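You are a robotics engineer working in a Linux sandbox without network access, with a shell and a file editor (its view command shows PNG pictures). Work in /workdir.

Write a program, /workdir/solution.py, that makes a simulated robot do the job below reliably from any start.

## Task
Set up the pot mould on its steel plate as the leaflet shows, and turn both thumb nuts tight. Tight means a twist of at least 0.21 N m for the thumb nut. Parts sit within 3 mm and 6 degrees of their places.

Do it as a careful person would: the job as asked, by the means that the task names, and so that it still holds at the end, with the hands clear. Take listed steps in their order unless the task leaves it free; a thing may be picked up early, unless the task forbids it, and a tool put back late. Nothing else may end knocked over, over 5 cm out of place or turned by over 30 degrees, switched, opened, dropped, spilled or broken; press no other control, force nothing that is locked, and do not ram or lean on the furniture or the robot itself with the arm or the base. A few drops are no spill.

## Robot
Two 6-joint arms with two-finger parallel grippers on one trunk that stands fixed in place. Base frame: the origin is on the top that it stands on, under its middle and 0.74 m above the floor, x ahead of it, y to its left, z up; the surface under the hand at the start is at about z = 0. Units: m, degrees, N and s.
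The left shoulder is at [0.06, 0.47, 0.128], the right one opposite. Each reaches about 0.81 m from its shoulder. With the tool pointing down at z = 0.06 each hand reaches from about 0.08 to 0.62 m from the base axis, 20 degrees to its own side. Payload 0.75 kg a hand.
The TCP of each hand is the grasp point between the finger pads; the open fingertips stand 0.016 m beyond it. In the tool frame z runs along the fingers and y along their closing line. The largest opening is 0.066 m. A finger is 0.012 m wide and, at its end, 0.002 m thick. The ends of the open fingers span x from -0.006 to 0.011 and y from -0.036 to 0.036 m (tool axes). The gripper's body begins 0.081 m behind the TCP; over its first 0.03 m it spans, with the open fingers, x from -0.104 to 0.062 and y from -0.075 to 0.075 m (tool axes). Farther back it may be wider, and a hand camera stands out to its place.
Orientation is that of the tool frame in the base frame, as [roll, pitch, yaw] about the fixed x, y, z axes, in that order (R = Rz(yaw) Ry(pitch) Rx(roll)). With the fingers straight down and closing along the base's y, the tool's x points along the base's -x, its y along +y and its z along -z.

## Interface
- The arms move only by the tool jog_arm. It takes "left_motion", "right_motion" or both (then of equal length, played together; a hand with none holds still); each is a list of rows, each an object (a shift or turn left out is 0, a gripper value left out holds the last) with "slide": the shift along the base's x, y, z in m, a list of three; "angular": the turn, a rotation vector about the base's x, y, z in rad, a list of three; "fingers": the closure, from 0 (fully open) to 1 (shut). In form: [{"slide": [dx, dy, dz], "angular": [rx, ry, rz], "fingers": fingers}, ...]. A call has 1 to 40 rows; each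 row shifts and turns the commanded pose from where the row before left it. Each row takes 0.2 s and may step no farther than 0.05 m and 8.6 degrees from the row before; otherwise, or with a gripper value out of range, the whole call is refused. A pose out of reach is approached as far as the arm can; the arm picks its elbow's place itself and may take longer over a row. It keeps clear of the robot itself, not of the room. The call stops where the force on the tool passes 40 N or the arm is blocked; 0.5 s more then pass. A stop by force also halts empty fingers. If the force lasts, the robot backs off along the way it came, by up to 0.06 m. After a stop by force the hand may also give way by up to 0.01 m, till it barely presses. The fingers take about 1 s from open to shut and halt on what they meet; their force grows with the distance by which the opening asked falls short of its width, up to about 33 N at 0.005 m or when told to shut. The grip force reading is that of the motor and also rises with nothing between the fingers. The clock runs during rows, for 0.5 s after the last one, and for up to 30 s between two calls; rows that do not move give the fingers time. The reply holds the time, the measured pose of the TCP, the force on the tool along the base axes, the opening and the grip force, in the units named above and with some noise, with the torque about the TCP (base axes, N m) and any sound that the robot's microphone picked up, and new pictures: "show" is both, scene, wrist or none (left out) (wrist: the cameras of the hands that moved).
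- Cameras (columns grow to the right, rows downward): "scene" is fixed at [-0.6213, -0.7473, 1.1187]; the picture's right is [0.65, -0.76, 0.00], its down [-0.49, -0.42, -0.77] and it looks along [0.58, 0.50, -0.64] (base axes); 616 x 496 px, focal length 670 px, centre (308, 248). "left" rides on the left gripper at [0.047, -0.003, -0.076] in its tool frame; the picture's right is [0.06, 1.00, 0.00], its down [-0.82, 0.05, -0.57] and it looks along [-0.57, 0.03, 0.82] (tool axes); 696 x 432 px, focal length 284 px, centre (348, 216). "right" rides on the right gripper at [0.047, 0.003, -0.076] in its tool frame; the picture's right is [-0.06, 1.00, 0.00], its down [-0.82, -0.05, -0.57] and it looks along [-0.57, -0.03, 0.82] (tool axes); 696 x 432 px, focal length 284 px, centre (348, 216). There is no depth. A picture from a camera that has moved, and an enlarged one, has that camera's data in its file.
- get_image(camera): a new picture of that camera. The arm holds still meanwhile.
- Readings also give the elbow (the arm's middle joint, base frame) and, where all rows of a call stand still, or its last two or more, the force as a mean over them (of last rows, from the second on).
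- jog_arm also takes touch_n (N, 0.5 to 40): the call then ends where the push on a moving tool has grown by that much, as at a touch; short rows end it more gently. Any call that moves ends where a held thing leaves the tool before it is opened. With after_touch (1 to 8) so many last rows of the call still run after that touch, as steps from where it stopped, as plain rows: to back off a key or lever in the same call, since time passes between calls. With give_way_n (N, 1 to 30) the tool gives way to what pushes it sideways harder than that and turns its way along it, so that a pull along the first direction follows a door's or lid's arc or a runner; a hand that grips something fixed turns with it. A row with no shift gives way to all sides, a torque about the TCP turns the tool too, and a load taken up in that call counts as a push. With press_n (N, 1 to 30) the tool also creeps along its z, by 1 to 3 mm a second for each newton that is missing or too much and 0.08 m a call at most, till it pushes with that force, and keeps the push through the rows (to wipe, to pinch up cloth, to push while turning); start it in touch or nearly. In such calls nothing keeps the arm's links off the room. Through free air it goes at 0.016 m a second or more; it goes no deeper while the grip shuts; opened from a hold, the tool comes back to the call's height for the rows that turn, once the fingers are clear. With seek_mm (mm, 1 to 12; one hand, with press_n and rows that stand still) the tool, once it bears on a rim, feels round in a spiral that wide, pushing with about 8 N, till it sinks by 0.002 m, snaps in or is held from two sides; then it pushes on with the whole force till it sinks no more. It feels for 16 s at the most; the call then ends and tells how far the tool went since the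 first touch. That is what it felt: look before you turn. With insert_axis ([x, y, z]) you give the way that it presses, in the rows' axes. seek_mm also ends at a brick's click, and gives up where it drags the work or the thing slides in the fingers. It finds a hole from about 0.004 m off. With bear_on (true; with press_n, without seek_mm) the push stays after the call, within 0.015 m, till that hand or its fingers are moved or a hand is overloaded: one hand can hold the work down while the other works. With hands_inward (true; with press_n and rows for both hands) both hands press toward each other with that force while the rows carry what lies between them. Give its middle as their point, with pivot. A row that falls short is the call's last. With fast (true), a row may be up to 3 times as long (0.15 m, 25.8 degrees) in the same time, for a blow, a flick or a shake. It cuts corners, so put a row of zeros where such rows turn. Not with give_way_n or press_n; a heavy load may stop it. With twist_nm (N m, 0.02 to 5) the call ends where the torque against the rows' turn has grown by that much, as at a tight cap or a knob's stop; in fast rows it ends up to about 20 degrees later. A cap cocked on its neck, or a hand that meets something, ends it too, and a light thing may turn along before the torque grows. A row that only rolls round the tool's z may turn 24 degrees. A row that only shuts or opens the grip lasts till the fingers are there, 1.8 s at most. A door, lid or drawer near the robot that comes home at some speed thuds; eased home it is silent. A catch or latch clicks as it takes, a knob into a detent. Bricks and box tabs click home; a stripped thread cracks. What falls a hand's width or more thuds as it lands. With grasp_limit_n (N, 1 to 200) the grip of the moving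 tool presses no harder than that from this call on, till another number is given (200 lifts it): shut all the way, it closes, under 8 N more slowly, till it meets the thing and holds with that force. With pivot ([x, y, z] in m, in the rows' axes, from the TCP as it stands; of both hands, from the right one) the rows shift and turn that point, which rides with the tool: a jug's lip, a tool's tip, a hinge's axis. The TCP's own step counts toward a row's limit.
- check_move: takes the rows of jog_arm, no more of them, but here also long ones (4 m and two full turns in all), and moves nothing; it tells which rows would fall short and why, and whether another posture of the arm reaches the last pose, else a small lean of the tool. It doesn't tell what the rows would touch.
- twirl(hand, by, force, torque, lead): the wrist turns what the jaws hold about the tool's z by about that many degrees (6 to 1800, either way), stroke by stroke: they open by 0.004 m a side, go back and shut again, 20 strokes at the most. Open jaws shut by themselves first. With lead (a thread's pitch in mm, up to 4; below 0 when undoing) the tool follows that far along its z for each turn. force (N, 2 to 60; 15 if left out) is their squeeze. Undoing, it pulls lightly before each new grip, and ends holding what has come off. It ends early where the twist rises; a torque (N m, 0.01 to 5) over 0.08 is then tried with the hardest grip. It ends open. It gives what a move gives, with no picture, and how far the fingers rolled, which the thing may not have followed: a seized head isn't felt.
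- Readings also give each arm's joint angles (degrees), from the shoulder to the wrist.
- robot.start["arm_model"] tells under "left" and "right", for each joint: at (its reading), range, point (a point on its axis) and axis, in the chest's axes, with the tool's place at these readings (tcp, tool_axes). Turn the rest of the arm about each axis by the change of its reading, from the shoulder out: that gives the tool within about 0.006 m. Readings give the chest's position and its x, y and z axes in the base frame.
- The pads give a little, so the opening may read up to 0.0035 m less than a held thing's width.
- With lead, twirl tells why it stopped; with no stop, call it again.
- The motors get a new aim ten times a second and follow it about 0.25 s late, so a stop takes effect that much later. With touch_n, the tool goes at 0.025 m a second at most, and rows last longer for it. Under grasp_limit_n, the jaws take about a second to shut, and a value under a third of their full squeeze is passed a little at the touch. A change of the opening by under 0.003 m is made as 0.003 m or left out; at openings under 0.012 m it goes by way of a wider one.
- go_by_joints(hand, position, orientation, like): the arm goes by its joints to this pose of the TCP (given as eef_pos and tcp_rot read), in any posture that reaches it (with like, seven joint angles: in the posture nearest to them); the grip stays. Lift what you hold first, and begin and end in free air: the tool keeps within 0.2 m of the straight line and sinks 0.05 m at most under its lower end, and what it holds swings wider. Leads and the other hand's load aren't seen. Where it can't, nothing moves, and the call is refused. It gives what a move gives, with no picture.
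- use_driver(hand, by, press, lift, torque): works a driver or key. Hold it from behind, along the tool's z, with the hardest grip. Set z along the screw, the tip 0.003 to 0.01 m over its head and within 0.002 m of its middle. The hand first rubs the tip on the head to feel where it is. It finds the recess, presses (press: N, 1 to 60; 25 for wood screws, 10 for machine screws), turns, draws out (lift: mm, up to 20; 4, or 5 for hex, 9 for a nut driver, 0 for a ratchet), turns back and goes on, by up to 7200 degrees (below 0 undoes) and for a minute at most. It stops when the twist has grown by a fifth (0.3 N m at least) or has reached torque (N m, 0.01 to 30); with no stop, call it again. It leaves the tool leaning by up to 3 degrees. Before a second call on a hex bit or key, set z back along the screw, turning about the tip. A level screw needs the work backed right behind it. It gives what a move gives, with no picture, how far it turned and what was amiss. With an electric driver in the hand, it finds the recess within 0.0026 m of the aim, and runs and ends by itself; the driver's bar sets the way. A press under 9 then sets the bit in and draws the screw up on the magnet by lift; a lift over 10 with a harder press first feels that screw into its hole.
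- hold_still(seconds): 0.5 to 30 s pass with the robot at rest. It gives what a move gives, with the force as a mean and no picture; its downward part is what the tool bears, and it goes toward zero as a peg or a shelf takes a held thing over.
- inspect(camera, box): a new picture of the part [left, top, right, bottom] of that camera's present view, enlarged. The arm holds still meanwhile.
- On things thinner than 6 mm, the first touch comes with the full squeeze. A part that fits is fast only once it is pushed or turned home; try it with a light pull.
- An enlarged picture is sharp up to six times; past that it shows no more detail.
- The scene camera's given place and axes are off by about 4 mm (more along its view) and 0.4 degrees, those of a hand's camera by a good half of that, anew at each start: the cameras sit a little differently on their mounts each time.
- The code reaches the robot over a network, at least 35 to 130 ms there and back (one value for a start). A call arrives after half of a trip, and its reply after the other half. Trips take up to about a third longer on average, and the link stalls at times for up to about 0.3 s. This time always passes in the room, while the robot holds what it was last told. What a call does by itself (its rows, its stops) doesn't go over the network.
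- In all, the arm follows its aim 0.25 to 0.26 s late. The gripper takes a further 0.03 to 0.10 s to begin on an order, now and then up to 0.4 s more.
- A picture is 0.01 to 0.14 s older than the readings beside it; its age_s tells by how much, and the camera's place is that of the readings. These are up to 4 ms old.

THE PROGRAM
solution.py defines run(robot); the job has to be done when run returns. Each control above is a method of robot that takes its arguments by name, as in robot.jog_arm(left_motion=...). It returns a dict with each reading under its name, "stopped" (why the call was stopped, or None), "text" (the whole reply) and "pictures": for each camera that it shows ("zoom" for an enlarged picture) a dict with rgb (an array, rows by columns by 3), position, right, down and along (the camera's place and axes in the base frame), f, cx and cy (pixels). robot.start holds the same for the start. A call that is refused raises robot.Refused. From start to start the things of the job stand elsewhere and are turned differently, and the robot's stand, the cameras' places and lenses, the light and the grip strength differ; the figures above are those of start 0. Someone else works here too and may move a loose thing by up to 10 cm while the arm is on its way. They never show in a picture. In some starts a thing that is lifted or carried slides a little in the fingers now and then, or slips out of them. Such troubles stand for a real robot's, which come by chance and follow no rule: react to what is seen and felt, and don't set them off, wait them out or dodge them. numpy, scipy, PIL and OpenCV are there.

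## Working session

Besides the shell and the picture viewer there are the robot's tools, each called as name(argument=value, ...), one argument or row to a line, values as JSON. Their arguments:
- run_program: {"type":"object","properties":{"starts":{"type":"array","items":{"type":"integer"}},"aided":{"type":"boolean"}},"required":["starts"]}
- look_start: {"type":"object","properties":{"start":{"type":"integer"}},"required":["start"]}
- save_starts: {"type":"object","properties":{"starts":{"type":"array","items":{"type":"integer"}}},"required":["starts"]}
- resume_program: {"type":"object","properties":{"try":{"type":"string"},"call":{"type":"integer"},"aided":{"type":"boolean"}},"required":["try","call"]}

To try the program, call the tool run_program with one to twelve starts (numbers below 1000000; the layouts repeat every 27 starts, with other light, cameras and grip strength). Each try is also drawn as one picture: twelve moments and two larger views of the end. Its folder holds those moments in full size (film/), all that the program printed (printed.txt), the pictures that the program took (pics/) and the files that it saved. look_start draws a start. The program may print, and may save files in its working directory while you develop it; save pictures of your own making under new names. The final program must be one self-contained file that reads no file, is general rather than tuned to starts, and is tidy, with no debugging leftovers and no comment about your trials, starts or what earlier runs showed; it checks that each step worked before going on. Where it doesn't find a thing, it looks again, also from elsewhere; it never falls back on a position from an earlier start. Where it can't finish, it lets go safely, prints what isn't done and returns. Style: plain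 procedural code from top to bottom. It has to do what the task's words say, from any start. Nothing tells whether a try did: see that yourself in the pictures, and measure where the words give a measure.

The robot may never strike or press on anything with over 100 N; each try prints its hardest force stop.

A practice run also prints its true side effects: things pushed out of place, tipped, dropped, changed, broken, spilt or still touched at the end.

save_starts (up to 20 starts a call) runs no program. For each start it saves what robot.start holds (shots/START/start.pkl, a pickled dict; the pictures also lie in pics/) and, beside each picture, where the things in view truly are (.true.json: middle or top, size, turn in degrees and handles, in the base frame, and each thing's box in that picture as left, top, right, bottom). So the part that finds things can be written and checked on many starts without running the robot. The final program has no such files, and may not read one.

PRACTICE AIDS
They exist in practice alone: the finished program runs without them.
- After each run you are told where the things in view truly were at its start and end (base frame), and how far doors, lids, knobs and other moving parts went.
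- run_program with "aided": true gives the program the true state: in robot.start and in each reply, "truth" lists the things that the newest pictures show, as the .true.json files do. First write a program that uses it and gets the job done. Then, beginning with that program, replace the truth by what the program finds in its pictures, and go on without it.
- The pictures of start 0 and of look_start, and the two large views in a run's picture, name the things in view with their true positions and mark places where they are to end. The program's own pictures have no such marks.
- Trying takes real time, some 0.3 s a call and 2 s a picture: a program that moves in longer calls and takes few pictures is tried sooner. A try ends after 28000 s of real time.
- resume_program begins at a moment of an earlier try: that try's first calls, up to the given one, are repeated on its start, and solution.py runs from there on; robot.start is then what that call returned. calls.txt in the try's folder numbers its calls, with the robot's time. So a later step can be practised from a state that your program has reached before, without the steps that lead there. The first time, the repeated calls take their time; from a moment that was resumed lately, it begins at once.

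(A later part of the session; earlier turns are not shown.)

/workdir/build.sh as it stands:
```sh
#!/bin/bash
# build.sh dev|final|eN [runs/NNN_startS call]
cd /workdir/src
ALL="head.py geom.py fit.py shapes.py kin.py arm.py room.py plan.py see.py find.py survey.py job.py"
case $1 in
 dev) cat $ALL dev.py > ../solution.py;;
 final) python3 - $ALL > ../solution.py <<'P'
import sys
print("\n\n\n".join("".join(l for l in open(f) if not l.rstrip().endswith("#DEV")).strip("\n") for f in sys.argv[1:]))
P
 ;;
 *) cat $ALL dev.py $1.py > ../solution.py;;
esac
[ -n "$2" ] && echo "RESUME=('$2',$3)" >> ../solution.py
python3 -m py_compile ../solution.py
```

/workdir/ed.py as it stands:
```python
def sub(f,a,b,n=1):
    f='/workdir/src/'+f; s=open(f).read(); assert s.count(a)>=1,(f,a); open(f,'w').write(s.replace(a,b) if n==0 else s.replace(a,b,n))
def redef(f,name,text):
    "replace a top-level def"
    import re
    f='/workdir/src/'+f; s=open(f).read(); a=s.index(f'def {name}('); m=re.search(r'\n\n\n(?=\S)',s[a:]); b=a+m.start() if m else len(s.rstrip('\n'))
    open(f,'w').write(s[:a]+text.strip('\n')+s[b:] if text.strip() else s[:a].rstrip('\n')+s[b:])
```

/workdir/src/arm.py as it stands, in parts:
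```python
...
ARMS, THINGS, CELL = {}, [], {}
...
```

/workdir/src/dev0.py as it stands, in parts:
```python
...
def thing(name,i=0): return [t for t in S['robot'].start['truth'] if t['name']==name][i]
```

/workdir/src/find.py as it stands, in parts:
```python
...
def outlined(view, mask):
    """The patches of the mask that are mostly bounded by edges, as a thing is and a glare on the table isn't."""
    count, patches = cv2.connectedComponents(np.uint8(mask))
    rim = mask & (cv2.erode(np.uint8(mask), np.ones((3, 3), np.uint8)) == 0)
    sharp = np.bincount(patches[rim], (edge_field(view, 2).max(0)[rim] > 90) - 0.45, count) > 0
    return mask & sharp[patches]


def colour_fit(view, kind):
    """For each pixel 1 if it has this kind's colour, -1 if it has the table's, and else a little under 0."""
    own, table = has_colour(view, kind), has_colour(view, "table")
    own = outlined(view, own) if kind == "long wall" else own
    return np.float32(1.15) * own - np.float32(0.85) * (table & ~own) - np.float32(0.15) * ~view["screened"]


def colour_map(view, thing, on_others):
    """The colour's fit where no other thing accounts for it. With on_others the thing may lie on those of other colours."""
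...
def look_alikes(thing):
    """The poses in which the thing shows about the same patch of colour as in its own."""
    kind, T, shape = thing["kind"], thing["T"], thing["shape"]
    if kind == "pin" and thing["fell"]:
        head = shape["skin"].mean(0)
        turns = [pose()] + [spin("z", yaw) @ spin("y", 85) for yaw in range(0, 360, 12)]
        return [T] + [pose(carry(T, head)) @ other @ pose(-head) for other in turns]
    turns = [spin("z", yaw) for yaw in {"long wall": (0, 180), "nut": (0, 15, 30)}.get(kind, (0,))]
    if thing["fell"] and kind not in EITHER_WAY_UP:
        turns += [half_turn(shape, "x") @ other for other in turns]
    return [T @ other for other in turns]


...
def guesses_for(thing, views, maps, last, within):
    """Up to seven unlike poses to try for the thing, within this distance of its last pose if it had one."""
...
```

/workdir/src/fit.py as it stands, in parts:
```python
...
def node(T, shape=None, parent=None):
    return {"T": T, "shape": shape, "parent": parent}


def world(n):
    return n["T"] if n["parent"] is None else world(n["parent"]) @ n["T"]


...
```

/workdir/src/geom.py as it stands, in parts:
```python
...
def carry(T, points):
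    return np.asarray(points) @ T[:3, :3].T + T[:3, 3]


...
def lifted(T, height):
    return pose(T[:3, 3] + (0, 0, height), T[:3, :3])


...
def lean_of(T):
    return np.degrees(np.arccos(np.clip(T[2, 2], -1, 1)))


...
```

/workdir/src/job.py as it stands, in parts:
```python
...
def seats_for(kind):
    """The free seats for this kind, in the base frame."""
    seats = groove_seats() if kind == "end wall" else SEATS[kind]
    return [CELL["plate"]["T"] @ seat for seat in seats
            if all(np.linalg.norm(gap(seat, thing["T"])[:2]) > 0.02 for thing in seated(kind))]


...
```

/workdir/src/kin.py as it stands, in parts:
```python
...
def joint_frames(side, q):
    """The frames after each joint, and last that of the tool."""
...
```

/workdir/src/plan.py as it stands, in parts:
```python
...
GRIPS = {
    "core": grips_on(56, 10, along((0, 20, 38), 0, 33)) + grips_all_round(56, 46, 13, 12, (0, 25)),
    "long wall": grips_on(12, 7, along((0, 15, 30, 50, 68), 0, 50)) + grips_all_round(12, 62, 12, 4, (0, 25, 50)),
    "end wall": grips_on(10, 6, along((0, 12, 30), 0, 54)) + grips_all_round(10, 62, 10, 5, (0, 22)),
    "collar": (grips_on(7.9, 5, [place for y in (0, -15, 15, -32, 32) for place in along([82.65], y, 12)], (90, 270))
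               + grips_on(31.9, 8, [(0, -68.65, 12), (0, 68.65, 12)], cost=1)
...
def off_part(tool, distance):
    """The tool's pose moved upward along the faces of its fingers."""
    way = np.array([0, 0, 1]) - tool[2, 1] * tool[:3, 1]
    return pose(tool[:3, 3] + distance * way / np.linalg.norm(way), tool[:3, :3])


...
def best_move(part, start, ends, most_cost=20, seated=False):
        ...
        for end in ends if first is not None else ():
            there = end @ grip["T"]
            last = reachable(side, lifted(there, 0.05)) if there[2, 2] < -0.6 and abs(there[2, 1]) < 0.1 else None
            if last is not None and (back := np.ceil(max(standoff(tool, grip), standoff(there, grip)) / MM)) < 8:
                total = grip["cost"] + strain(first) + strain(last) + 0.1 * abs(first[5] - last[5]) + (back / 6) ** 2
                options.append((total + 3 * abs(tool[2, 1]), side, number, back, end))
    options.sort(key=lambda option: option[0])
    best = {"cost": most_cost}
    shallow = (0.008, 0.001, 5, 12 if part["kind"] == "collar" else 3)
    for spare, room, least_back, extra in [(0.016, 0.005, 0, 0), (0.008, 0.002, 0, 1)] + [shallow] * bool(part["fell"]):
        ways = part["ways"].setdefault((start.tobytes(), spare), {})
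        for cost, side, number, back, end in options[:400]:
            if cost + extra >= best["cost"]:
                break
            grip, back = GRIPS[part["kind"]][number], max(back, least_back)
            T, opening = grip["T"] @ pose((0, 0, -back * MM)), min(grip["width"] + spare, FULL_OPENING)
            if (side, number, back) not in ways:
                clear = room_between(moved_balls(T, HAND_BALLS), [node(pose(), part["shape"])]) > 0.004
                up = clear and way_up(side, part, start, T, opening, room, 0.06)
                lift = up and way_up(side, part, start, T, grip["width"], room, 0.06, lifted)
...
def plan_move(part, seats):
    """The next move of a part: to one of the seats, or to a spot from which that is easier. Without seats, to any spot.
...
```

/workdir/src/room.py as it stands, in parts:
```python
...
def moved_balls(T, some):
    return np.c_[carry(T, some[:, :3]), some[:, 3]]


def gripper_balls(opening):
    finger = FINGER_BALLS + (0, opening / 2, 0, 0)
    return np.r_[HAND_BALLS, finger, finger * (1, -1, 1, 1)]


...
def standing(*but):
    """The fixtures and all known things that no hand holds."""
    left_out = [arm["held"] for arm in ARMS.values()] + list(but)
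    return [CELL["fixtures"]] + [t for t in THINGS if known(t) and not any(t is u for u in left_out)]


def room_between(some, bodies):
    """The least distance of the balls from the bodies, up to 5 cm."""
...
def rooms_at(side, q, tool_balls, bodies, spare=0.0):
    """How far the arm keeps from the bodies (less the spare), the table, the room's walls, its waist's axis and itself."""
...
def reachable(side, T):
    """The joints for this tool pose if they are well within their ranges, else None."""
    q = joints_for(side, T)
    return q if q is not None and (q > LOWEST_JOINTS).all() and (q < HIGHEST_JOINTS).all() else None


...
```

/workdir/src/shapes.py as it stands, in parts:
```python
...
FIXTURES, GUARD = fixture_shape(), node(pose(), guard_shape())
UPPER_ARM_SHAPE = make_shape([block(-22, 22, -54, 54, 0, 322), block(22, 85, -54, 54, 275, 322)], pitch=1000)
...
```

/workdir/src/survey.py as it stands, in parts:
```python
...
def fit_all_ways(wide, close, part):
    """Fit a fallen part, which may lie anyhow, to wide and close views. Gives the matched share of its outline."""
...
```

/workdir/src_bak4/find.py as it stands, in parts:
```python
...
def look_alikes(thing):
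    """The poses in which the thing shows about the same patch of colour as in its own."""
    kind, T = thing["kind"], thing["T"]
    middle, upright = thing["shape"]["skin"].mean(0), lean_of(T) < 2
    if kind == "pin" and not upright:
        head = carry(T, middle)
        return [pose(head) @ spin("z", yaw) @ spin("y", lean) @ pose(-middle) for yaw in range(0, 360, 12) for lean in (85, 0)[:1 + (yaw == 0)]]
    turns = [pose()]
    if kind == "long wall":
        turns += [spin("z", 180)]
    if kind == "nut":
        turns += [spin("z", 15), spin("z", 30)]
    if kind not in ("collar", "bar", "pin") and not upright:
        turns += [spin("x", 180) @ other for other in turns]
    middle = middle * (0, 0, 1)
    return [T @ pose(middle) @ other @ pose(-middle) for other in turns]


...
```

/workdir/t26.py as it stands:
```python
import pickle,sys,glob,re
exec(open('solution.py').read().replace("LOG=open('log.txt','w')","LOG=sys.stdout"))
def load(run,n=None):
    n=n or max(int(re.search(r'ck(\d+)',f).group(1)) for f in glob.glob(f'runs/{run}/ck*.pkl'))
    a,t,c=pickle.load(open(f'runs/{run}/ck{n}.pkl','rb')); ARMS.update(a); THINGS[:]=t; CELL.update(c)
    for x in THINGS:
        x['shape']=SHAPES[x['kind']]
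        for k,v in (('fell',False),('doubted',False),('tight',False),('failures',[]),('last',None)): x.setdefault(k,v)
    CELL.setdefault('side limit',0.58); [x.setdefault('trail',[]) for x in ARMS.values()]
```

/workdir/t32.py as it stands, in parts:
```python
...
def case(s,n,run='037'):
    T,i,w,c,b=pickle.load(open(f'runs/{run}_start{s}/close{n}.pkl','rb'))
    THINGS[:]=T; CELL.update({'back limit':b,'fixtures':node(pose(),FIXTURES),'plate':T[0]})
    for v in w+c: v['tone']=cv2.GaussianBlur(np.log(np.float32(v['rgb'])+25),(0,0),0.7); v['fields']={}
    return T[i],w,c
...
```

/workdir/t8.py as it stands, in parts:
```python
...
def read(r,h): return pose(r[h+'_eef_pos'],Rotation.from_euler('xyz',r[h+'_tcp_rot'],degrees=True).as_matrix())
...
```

```bash
cd /workdir; python3 - <<'P'
from ed import *
sub('find.py','''    own = outlined(view, own) if kind == "long wall" else own
''','''    if kind == "long wall":
        in_sight = view["table"] & ~view["screened"]
        if (in_sight & (view["rgb"][..., 1] > 245)).sum() > 0.5 * in_sight.sum():
            return np.zeros(own.shape, np.float32)
        own = outlined(view, own)
''')
sub('find.py','''and else a little under 0."""''','''and else a little under 0.

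    A view in which the table is washed out tells nothing about the white walls."""''')
P
./build.sh dev; (timeout 550 python3 t10.py $(seq 5000 5039) > o1.txt 2>&1 &) ; timeout 550 python3 t10.py $(seq 5040 5079) > o2.txt 2>&1; sleep 20; cat o1.txt o2.txt | wc -l; cat o1.txt o2.txt | grep -E "NONE|Error|Fail" | cut -c1-250
```

```text
80
```

```bash
cd /workdir; grep -h "^5012\|^5039\|^5066" o1.txt o2.txt | cut -c1-260; python3 t10.py 17 | cut -c1-260; python3 - <<'P'
import json
for s in (17,5012,5039,5066):
    print(s,[(t['centre']) for t in json.load(open(f'shots/{s}/pics/000_scene.true.json'))['things'] if 'nut' in t['name']])
P
cat > t51.py <<'P'
exec(open('t26.py').read())
load('048_start152',657); CELL['floor']=0
nut=[t for t in THINGS if t['kind']=='nut' and t['parent'] is None][0]
print(nut['T'][:3,3],nut['fell'],CELL['side limit'])
for side in ARMS:
  rows=[]
  for n,g in enumerate(GRIPS['nut']):
    tool=world(nut)@g['T']
    if tool[2,2]<-0.55:
        q=reachable(side,lifted(tool,0.05))
        if q is not None:
            qs=[reachable(side,off_part(tool,h)) for h in (0,0.06,0.1)]
            if all(x is not None for x in qs):
                r=np.array([rooms_at(side,x,gripper_balls(0.04),standing(nut)) for x in qs])
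                rows.append((r.min(),n,round(180-lean_of(tool)),np.degrees(qs[0]).round(),(r.min(0)*1e3).round(1)))
  rows.sort(key=lambda r:-r[0]); print(side,len(rows))
  for r in rows[:8]: print(r[1:])
P
python3 t51.py; cat src/kin.py
```

```text
5012 5s cor:r0/0.0 lon:l0/0.0 lon:l36/5.0@50 end:l0/0.2 end:l28/1.7 col:r0/0.1@83z12w8 bar:r0/0.1 pin:l0/0.0 pin:l10/0.2 nut:r28/1.3 Tr0:325 nut:l20/1.7 Tl0:325
5039 5s cor:r0/0.0 lon:l0/0.0 lon:l36/5.0@50 end:l0/0.2 end:l28/1.7 col:r0/0.1@83z12w8 bar:r0/0.1 pin:l0/0.0 pin:l10/0.2 nut:r28/1.3 Tr0:325 nut:l20/1.7 Tl0:325
5066 5s cor:r0/0.0 lon:l0/0.0 lon:l36/5.0@50 end:l0/0.2 end:l28/1.7 col:r0/0.1@83z12w8 bar:r0/0.1 pin:l0/0.0 pin:l10/0.2 nut:r28/1.3 Tr0:325 nut:l20/1.7 Tl0:325
17 5s cor:r0/0.0 lon:l0/0.0 lon:l36/5.0@50 end:l0/0.2 end:l28/1.7 col:r0/0.1@83z12w8 bar:r0/0.1 pin:l0/0.0 pin:l10/0.2 nut:r28/1.3 Tr0:325 nut:l20/1.7 Tl0:325
17 [[0.189, 0.412, 0.009], [0.484, 0.005, 0.009]]
5012 [[0.189, 0.412, 0.009], [0.484, 0.005, 0.009]]
5039 [[0.189, 0.412, 0.009], [0.484, 0.005, 0.009]]
5066 [[0.189, 0.412, 0.009], [0.484, 0.005, 0.009]]
[ 1.84879875e-01  4.12700242e-01 -5.14965413e-07] False 0.58
left 45
(36, 20, array([-29., -10., 148.,   3.,  62.,   6.]), array([ 20.8,  15.4,  13.8, 133.5,   3.4]))
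(38, 28, array([-30.,  -3., 144.,   4.,  67.,   5.]), array([ 20.2,  14.3,  28. , 159.4,   2.7]))
(40, 36, array([-31.,   4., 140.,   4.,  72.,   4.]), array([ 19.8,  13.8,  43.3, 183.4,   2.3]))
(42, 45, array([-31.,  11., 135.,   4.,  78.,   3.]), array([  6.5,  14.1,  61.1, 207.6,   2. ]))
(34, 10, array([-27., -18., 153.,   2.,  55.,   9.]), array([18.1, 17.8, -1. , 99.4, -0. ]))
(49, 28, array([-11.,  -4., 145., -10.,  66., -13.]), array([ 16.2,  14.3,  50.5, 151.8,  -3. ]))
(51, 36, array([ -9.,   3., 141., -11.,  71., -11.]), array([  4.4,  13.8,  58.4, 174.8,  -3.4]))
(53, 45, array([ -8.,  10., 137., -11.,  77.,  -9.]), array([ -1.4,  14.1,  64.8, 198.2,  -3.6]))
right 0
# ---------------------------------------------------------------- the arms' geometry
# Joints, the same for both arms (rad): waist, shoulder, elbow, forearm roll, wrist bend, tool roll.

SHOULDER = {"left": np.array([0.06, 0.47, 0.128]), "right": np.array([0.06, -0.47, 0.128])}
UPPER_ARM, ELBOW_OFFSET, FOREARM, WRIST_TO_TCP = 0.3, 0.06, 0.3, 0.1998


def joint_frames(side, q):
    """The frames after each joint, and last that of the tool."""
    links = [(SHOULDER[side], 2), ((0, 0, 0), 1), ((ELBOW_OFFSET, 0, UPPER_ARM), 1), ((0, 0, FOREARM), 2),
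             ((0, 0, 0), 1), ((0, 0, 0), 2)]
    T, frames = np.eye(4), []
    for (shift, axis), angle in zip(links, q):
        c, s = np.cos(angle), np.sin(angle)
        T = T @ pose(shift, [[c, -s, 0], [s, c, 0], [0, 0, 1]] if axis == 2 else [[c, 0, s], [0, 1, 0], [-s, 0, c]])
        frames.append(T)
    return frames + [T @ pose((0, 0, WRIST_TO_TCP))]


def tool_pose(side, q):
    return joint_frames(side, q)[-1]


def joints_for(side, T):
    """The joints that give this tool pose, elbow up and wrist bent down, or None out of reach."""
    x, y, z = T[:3, 3] - WRIST_TO_TCP * T[:3, 2] - SHOULDER[side]
    upper, crook = np.hypot(UPPER_ARM, ELBOW_OFFSET), np.arctan2(ELBOW_OFFSET, UPPER_ARM)
    cosine = (x * x + y * y + z * z - upper ** 2 - FOREARM ** 2) / (2 * upper * FOREARM)
    if abs(cosine) > 1:
        return None
    bend = np.arccos(cosine)
    rise = np.arctan2(np.hypot(x, y), z) - np.arctan2(FOREARM * np.sin(bend), upper + FOREARM * cosine)
    q = np.array([np.arctan2(y, x), rise - crook, bend + crook, 0, 0, 0])
    M = joint_frames(side, q[:3])[2][:3, :3].T @ T[:3, :3]
    q[3:] = np.arctan2(M[1, 2], M[0, 2]), np.arccos(np.clip(M[2, 2], -1, 1)), np.arctan2(M[2, 1], -M[2, 0])
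    return q
```

```bash
cd /workdir; sed -n '/^UPPER_ARM_SHAPE\|^HAND_SHAPE\|^FIXTURES\|^GUARD\|^def arm_foot\|^# The robot/,$p' src/shapes.py | head -50; cat >> t51.py <<'P'
for n in (36,38,40,34):
    g=GRIPS['nut'][n]; tool=world(nut)@g['T']; out=[]
    for h in np.arange(0,0.15,0.024):
        q=reachable('left',off_part(tool,h)); F=joint_frames('left',q); t=moved_balls(F[6],gripper_balls(0.0376))
        out.append((round(room_between(t,[node(F[1],UPPER_ARM_SHAPE)])*1e3,1),round(room_between(t[t[:,3]>0],[GUARD])*1e3,1)))
    print(n,out)
P
python3 t51.py | tail -4 | sed 's/np.float64//g'
```

```text
FIXTURES, GUARD = fixture_shape(), node(pose(), guard_shape())
UPPER_ARM_SHAPE = make_shape([block(-22, 22, -54, 54, 0, 322), block(22, 85, -54, 54, 275, 322)], pitch=1000)
FOREARM_SHAPE = make_shape([block(-28, 28, -50, 50, -28, 200), block(-36, 36, -45, 45, 200, 330)], pitch=1000)
HAND_SHAPE = make_shape([block(-36, 36, -75, 75, -130, -81), block(-36, 36, -42, 42, -220, -130),
                         block(-104, -36, -26, 26, -145, -81), block(36, 62, -15, 15, -111, -81)], pitch=1000)
36 [(50.0, (3.4)), (50.0, (3.4)), (50.0, (3.4)), (50.0, (7.3)), (50.0, (26.1)), (50.0, 50.0), (50.0, 50.0)]
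38 [(50.0, (2.7)), (50.0, (2.7)), (50.0, (2.7)), (50.0, (8.8)), (50.0, (25.8)), (50.0, (49.8)), (50.0, 50.0)]
40 [(50.0, (2.3)), (50.0, (2.3)), (50.0, (2.3)), (50.0, (8.3)), (50.0, (25.6)), (50.0, (49.6)), (50.0, 50.0)]
34 [(50.0, (-0.0)), (50.0, (1.1)), (50.0, (3.4)), (50.0, (5.5)), (50.0, (26.9)), (50.0, 50.0), (50.0, 50.0)]
```

```bash
cd /workdir; sed -n '/^def fixture_shape/,/^FIXTURES/p' src/shapes.py; cat >> t51.py <<'P'
g=GRIPS['nut'][38]; tool=world(nut)@g['T']; t=moved_balls(tool,gripper_balls(0.0376))
for b in t:
    r=room_between(b[None],[GUARD])
    if r<0.015: print((b*1e3).round(),round(r*1e3,1))
P
python3 t51.py | tail -5
```

```text
def fixture_shape():
    """The camera mast and the arms' feet."""
    solids = mast_solids(0) + [block(-210, -40, -60, 60, 550, 740)]
    for y in (-470, 470):
        solids += [solid(circle(60, radius, 0, 8) + (0, y, 0), circle(60, radius, top, 8) + (0, y, 0), True)
                   for radius, top in ((108, 22), (75, 165))] + [block(-140, 0, y - 60, y + 60, 0, 50)]
    return make_shape(solids, pitch=1000)


def guard_shape():
    """The space round the mast and the arms' feet that the robot keeps its hands out of."""
    solids = [solid(circle(60, 120, 0, 24) + (0, y, 0), circle(60, 120, 75, 24) + (0, y, 0), True) for y in (-470, 470)]
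    return make_shape(solids + [block(-140, 60, y - 72, y + 72, 0, 85) for y in (-470, 470)] + mast_solids(8), pitch=1000)


def finger_shape(s):
    """One finger in the tool frame, with its face at y = 0 and its back toward s."""
    def ring(x0, x1, y0, y1, z):
        return [(x0, s * y0, z), (x1, s * y0, z), (x1, s * y1, z), (x0, s * y1, z)]
    solids = [solid(ring(-1.5, 9.5, -0.3, 2, 16), ring(-24, 23, 3, 24, -42), True),
              solid(ring(-24, 27, 2, 26, -42), ring(-30, 33, 2, 28, -56), True),
              solid(ring(-30, 33, 2, 28, -56), ring(-30, 27, 2, 28, -81), True)]
    lines = [((9, 0, 15.6), (-0.95, 0, 15.55)), ((-0.95, 0, 15.55), (-19.1, s * 5.06, -34)),
             ((9, s * 1.24, 15.6), (17.5, s * 16.2, -24))]
    return make_shape(solids, lines=lines)


SHAPES = {
    "plate": plate_shape(),
    "core": make_shape([block(-54, 54, -28, 28, 0, 46)], rings=[(-26, 5.7, 46), (26, 5.7, 46), (-40, 4.4, 0), (40, 4.4, 0)]),
    "long wall": long_wall_shape(),
    "end wall": make_shape(chamfered(-43.6, 43.6, -5, 5, 0, 62, 1.5)),
    "collar": collar_shape(),
    "bar": make_shape([block(-122, 122, -13, 13, 0, 14)],
                      rings=[(-108, 4.5, 14), (108, 4.5, 14), (-26, 5.4, 14), (26, 5.4, 14)]),
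    "pin": make_shape([solid(circle(0, 3.5, 0, 10), circle(0, 5, 2, 10), True)], rods=[(0, 5, 2, 45), (0, 8.9, 45, 59.5)],
                      rings=[(0, 8.9, 45), (0, 8.8, 59.8)], painted=slice(2, 3)),
    "nut": make_shape([solid(circle(0, 16, 6, 8), circle(0, 16, 18, 8)), solid(circle(0, 10, 0, 16), circle(0, 10, 6, 16), True)],
                      rings=[(0, 4.2, 18)], painted=slice(1)),
    "holder": make_shape([block(-50, 50, -18, 18, 0, 22)], rings=[(-26, 6, 22), (26, 6, 22)]),
    "leaflet": leaflet_shape(),
}
FINGERS = {-1: finger_shape(-1), 1: finger_shape(1)}
FIXTURES, GUARD = fixture_shape(), node(pose(), guard_shape())
[163. 394.  35.   1.] 8.0
[170. 399.  44.   1.] 10.2
[163. 390.  44.   1.] 10.2
[172. 398.  55.   1.] 12.8
[162. 385.  55.   1.] 12.8
```

```bash
cd /workdir; python3 - <<'P'
from ed import *
sub('plan.py','''    shallow = (0.008, 0.001, 5, 12 if part["kind"] == "collar" else 3)
    for spare, room, least_back, extra in [(0.016, 0.005, 0, 0), (0.008, 0.002, 0, 1)] + [shallow] * bool(part["fell"]):
        ways = part["ways"].setdefault((start.tobytes(), spare), {})
''','''    roomy, narrow, grazing = (0.016, 0.005, 0, 0), (0.008, 0.002, 0, 1), (0.007, -0.002, 0, 13)
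    shallow = (0.008, 0.001, 5, 12 if part["kind"] == "collar" else 3)
    for spare, room, least_back, extra in (roomy, narrow, shallow, grazing) if part["fell"] else (roomy, narrow, grazing):
        ways = part["ways"].setdefault((start.tobytes(), room), {})
''')
P
./build.sh dev; cat > t52.py <<'P'
exec(open('t26.py').read())
import time
load('048_start152',657); CELL['floor']=0
nut=[t for t in THINGS if t['kind']=='nut' and t['parent'] is None][0]
t0=time.time(); p=plan_move(nut,seats_for('nut')); print(time.time()-t0,p and (p['side'],p['cost'],p['seated'],180-lean_of(p['T']),p['lift'],len(p['up'])))
P
python3 t52.py; python3 t10.py 0 5 12 | cut -c1-250; for s in 5060 5020 5032 5030; do echo $s $((s%27)); done; grep -h "^5060\|^5020\|^5032" o1.txt o2.txt | cut -c1-200
```

```text
0.6925280094146729 ('left', np.float64(13.74040260241407), True, np.float64(20.0), 0.084, 8)
0 3s cor:r0/0.1 lon:l10/0.4 lon:l28/1.9 end:l0/0.4 end~:l0/2.9 end:r0/0.1 col:r0/0.1@83z12w8 bar:l20/1.2 pin:r10/0.2 pin:l28/1.6 nut:l0/0.0 Tl0:330 nut:r20/1.0 Tr0:325
5 4s cor:r0/0.1 lon:r28/2.0 lon:l36/2.5 end:l28/2.4 end~:l10/3.5 end:r10/0.7 col:r0/0.1@83z12w8 bar:r0/0.1 pin:l28/1.3 pin:l36/2.9 nut:l10/0.2 Tl0:325 nut:r28/1.3 Tr0:330
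12 8s cor:r0/0.2 lon~:l0/2.6 lon:r0/0.1 lon:l36/5.6@68 end:r20/0.8 end~:l10/3.2 end:r10/0.5 col:r0/0.1@83z12w8 bar:r10/2.5@45 pin:r10/0.2 pin:l36/2.9 nut:r0/0.0 Tr0:330 nut:r28/1.3 Tr20:90
5060 11
5020 25
5032 10
5030 8
5020 4s cor:r0/0.1 lon:l10/0.2 lon:l10/0.6 end:l0/0.2 end:l36/3.1 col:r0/0.1@83z12w8 bar:l0/0.2 pin:l0/0.0 pin:l10/0.5 nut:l0/0.0 Tl0:325 nut:l28/1.5 Tr0:325
5032 4s cor:r0/0.2 lon:l10/0.9 lon:l20/1.4 end:l0/0.2 end~:l0/2.9 end:r0/0.1 col:r0/0.1@83z12w8 bar:r0/0.1 pin:l20/0.7 pin:l28/1.7 nut:l0/0.0 Tl0:325 nut:r28/2.0 Tr0:325
5060 5s cor:r0/0.0 lon:l10/0.2 lon~:l20/3.5 lon:l10/0.2 end:l0/0.2 end:l28/1.9 col:r0/0.2@83z12w8 bar:r10/0.3 pin:l0/0.0 pin:r10/0.5 nut:l0/0.0 Tl0:325 nut:r20/0.7 Tr0:330
```

```bash
cd /workdir; ls runs/048_start140/close*.pkl | tr '\n' ' '; grep -l "close.*pkl" t*.py; cat $(grep -l "close.*pkl" t*.py | tail -1)
```

```text
runs/048_start140/close1016.pkl runs/048_start140/close194.pkl runs/048_start140/close239.pkl runs/048_start140/close268.pkl runs/048_start140/close305.pkl runs/048_start140/close435.pkl runs/048_start140/close466.pkl runs/048_start140/close577.pkl runs/048_start140/close610.pkl runs/048_start140/close648.pkl runs/048_start140/close679.pkl runs/048_start140/close708.pkl runs/048_start140/close739.pkl runs/048_start140/close77.pkl runs/048_start140/close770.pkl runs/048_start140/close799.pkl runs/048_start140/close830.pkl runs/048_start140/close861.pkl runs/048_start140/close892.pkl runs/048_start140/close923.pkl runs/048_start140/close954.pkl runs/048_start140/close985.pkl t30.py
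t31.py
t32.py
exec(open('t26.py').read().replace('LOG=sys.stdout',"LOG=open('/dev/null','w')"))
def case(s,n,run='037'):
    T,i,w,c,b=pickle.load(open(f'runs/{run}_start{s}/close{n}.pkl','rb'))
    THINGS[:]=T; CELL.update({'back limit':b,'fixtures':node(pose(),FIXTURES),'plate':T[0]})
    for v in w+c: v['tone']=cv2.GaussianBlur(np.log(np.float32(v['rgb'])+25),(0,0),0.7); v['fields']={}
    return T[i],w,c
if __name__=='__main__':
    rows=[]
    for s,n in ((7,849),(11,579),(2,334),(10,320)):
        part,w,c=case(s,n); find(part,w); print(fit_thing(c,part,4,HAND_SPREAD),part['T'][:3,2].round(1))
        ims=[]
        for v in c:
            # rectified face that is up, 6 px per mm, near both long edges
            up=np.sign(part['T'][2,1])
            xs=np.linspace(-50,50,200); zs=np.r_[np.arange(-6,10,1/6),np.arange(52,68,1/6)]
            P=np.array([[(x,5*up,z) for x in xs] for z in zs])*MM
            im=sample(v['rgb'],project(v,carry(part['T'],P.reshape(-1,3)))[0].reshape(len(zs),len(xs),2))
            im[96]=255; ims.append(cv2.resize(im,(380,192)))
        rows.append(np.hstack(ims))
    cv2.imwrite('v/a.png',np.vstack(rows)[...,::-1])
```

```bash
cd /workdir; cat > t53.py <<'P'
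exec(open('t32.py').read().split("if __name__")[0])
for n in (77,194,268,435,577,648):
    part,wide,close=case(140,n,'048'); results=[]
    maps=[colour_map(v,part,True) for v in wide]
    for part["T"] in guesses_for(part, wide, maps, part["T"], 0.05) + [part["last"]] * (part["last"] is not None):
        for part["T"] in look_alikes(part):
            results.append((fit_all_ways(wide, close, part) + 0.015 * part["T"][2, 2], part["T"]))
        if max(m for m,_ in results)>0.75: break
    results.sort(key=lambda r:-r[0])
    print(n,[(round(float(m),2),(carry(T,part['shape']['middle'])*1e3).round().tolist(),T[2,:3].round(1).tolist()) for m,T in results[:4]])
P
python3 t53.py; sed -n '/^def long_wall_shape/,/^def /p' src/shapes.py
```

```text
77 [(0.58, [69.0, 176.0, 30.0], [-0.0, 0.0, 1.0]), (0.58, [69.0, 174.0, 30.0], [-0.0, 0.0, 1.0]), (0.58, [69.0, 174.0, 30.0], [-0.0, 0.0, 1.0]), (0.51, [69.0, 174.0, 33.0], [0.0, -0.0, -1.0])]
194 [(0.58, [69.0, 175.0, 30.0], [-0.0, 0.0, 1.0]), (0.58, [69.0, 175.0, 30.0], [-0.0, 0.0, 1.0]), (0.58, [69.0, 175.0, 30.0], [-0.0, 0.0, 1.0]), (0.58, [69.0, 175.0, 30.0], [-0.0, 0.0, 1.0])]
268 [(0.67, [68.0, 175.0, 29.0], [-0.0, 0.0, 1.0]), (0.67, [68.0, 174.0, 29.0], [-0.0, 0.0, 1.0]), (0.67, [68.0, 174.0, 29.0], [-0.0, 0.0, 1.0]), (0.59, [66.0, 175.0, 30.0], [0.0, -0.0, -1.0])]
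435 [(0.6, [411.0, -81.0, 41.0], [0.0, 0.0, -1.0]), (0.59, [411.0, -81.0, 41.0], [0.0, 0.0, -1.0]), (0.59, [411.0, -81.0, 41.0], [0.0, 0.0, -1.0]), (0.52, [410.0, -81.0, 41.0], [-0.0, 0.0, 1.0])]
577 [(0.34, [361.0, -83.0, 35.0], [0.3, 1.0, 0.0]), (0.26, [360.0, -82.0, 44.0], [-0.3, -1.0, -0.0]), (0.23, [253.0, -42.0, 88.0], [-0.2, 1.0, -0.1]), (0.23, [361.0, -84.0, 32.0], [-0.3, 1.0, 0.1])]
648 [(0.58, [385.0, -84.0, 10.0], [-0.0, 1.0, -0.0]), (0.56, [386.0, -85.0, 14.0], [-0.0, -1.0, 0.1]), (0.55, [389.0, -84.0, 14.0], [0.0, -1.0, -0.1]), (0.46, [360.0, -69.0, 23.0], [0.0, 1.0, 0.0])]
def long_wall_shape():
    solids = chamfered(-78, 78, -6, 2, 0, 62, 2.0) + [block(-50, 50, -10, -6, 23, 29)]
    for x0, x1 in ((-78, -71.5), (-60.6, 60.6), (71.5, 78)):
        solids += chamfered(x0, x1, 0, 6, 0, 62, 1.0)
    return make_shape(solids)


def collar_shape():
```

```bash
cd /workdir; sed -i "s/results=\[\]$/results=[]; [t.update(shape=SHAPES[t['kind']]) for t in THINGS]/" t53.py; python3 t53.py
```

```text
77 [(0.72, [69.0, 175.0, 30.0], [-0.0, 0.0, 1.0]), (0.71, [69.0, 175.0, 30.0], [-0.0, 0.0, 1.0]), (0.7, [69.0, 174.0, 30.0], [-0.0, 0.0, 1.0]), (0.7, [69.0, 174.0, 31.0], [-0.0, 0.0, 1.0])]
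194 [(0.72, [69.0, 175.0, 30.0], [-0.0, 0.0, 1.0]), (0.72, [69.0, 175.0, 30.0], [-0.0, 0.0, 1.0]), (0.72, [69.0, 175.0, 30.0], [-0.0, 0.0, 1.0]), (0.72, [69.0, 175.0, 30.0], [-0.0, 0.0, 1.0])]
268 [(0.76, [68.0, 175.0, 29.0], [-0.0, 0.0, 1.0]), (0.62, [68.0, 174.0, 32.0], [0.0, -0.0, -1.0]), (0.51, [72.0, 173.0, 31.0], [0.0, 0.0, -1.0]), (0.42, [71.0, 173.0, 35.0], [-0.0, -0.1, 1.0])]
435 [(0.7, [411.0, -81.0, 41.0], [0.0, 0.0, -1.0]), (0.7, [411.0, -81.0, 41.0], [0.0, 0.0, -1.0]), (0.69, [410.0, -81.0, 41.0], [-0.0, 0.0, 1.0]), (0.69, [410.0, -81.0, 41.0], [-0.0, 0.0, 1.0])]
577 [(0.48, [410.0, -83.0, 13.0], [-0.0, -1.0, -0.0]), (0.46, [411.0, -80.0, 9.0], [-0.0, 1.0, -0.0]), (0.45, [417.0, -77.0, 14.0], [-0.0, -0.9, -0.4]), (0.43, [388.0, -109.0, 19.0], [-0.2, -1.0, 0.1])]
648 [(0.74, [398.0, 56.0, 166.0], [0.9, -0.1, -0.3]), (0.69, [387.0, -86.0, 12.0], [0.0, -1.0, -0.0]), (0.54, [384.0, -85.0, 10.0], [-0.0, 1.0, -0.0]), (0.52, [386.0, -85.0, 14.0], [0.0, -1.0, 0.1])]
```

```bash
cd /workdir; python3 - <<'P'
from ed import *
sub('find.py','''    return [T @ other for other in turns]
''','''    return [T @ other for other in turns if kind != "long wall" or not thing["fell"] or (T @ other)[2, 2] > -0.9]
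''')
sub('find.py','''    """The poses in which the thing shows about the same patch of colour as in its own."""''','''    """The poses in which the thing shows about the same patch of colour as in its own. No long wall lands on its top edge."""''')
P
./build.sh dev; python3 t53.py | cut -c1-200
```

```text
77 [(0.71, [69.0, 175.0, 30.0], [-0.0, 0.0, 1.0]), (0.71, [69.0, 175.0, 30.0], [-0.0, 0.0, 1.0]), (0.71, [69.0, 175.0, 30.0], [-0.0, 0.0, 1.0]), (0.71, [69.0, 174.0, 30.0], [-0.0, 0.0, 1.0])]
194 [(0.72, [69.0, 175.0, 30.0], [-0.0, 0.0, 1.0]), (0.72, [70.0, 175.0, 31.0], [-0.0, 0.0, 1.0]), (0.72, [69.0, 175.0, 30.0], [-0.0, 0.0, 1.0]), (0.72, [69.0, 175.0, 30.0], [-0.0, 0.0, 1.0])]
268 [(0.75, [68.0, 174.0, 29.0], [-0.0, 0.0, 1.0]), (0.43, [72.0, 173.0, 35.0], [-0.0, -0.1, 1.0])]
435 [(0.69, [410.0, -81.0, 41.0], [-0.0, 0.0, 1.0]), (0.69, [411.0, -81.0, 40.0], [-0.0, 0.0, 1.0]), (0.56, [405.0, -84.0, 43.0], [-0.0, -0.0, 1.0]), (0.54, [407.0, -82.0, 40.0], [0.0, 0.0, 1.0])]
577 [(0.76, [316.0, -103.0, 48.0], [0.0, 0.0, 1.0]), (0.41, [363.0, -89.0, 36.0], [-0.2, 1.0, 0.1]), (0.37, [332.0, -112.0, 38.0], [-0.0, -0.3, 1.0]), (0.37, [361.0, -83.0, 34.0], [0.3, 1.0, 0.0])]
648 [(0.74, [387.0, -86.0, 12.0], [0.0, -1.0, -0.0]), (0.48, [383.0, -86.0, 12.0], [-0.0, 1.0, -0.0]), (0.43, [384.0, -85.0, 11.0], [0.0, 1.0, 0.0]), (0.42, [384.0, -86.0, 18.0], [0.1, -1.0, -0.0])]
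```

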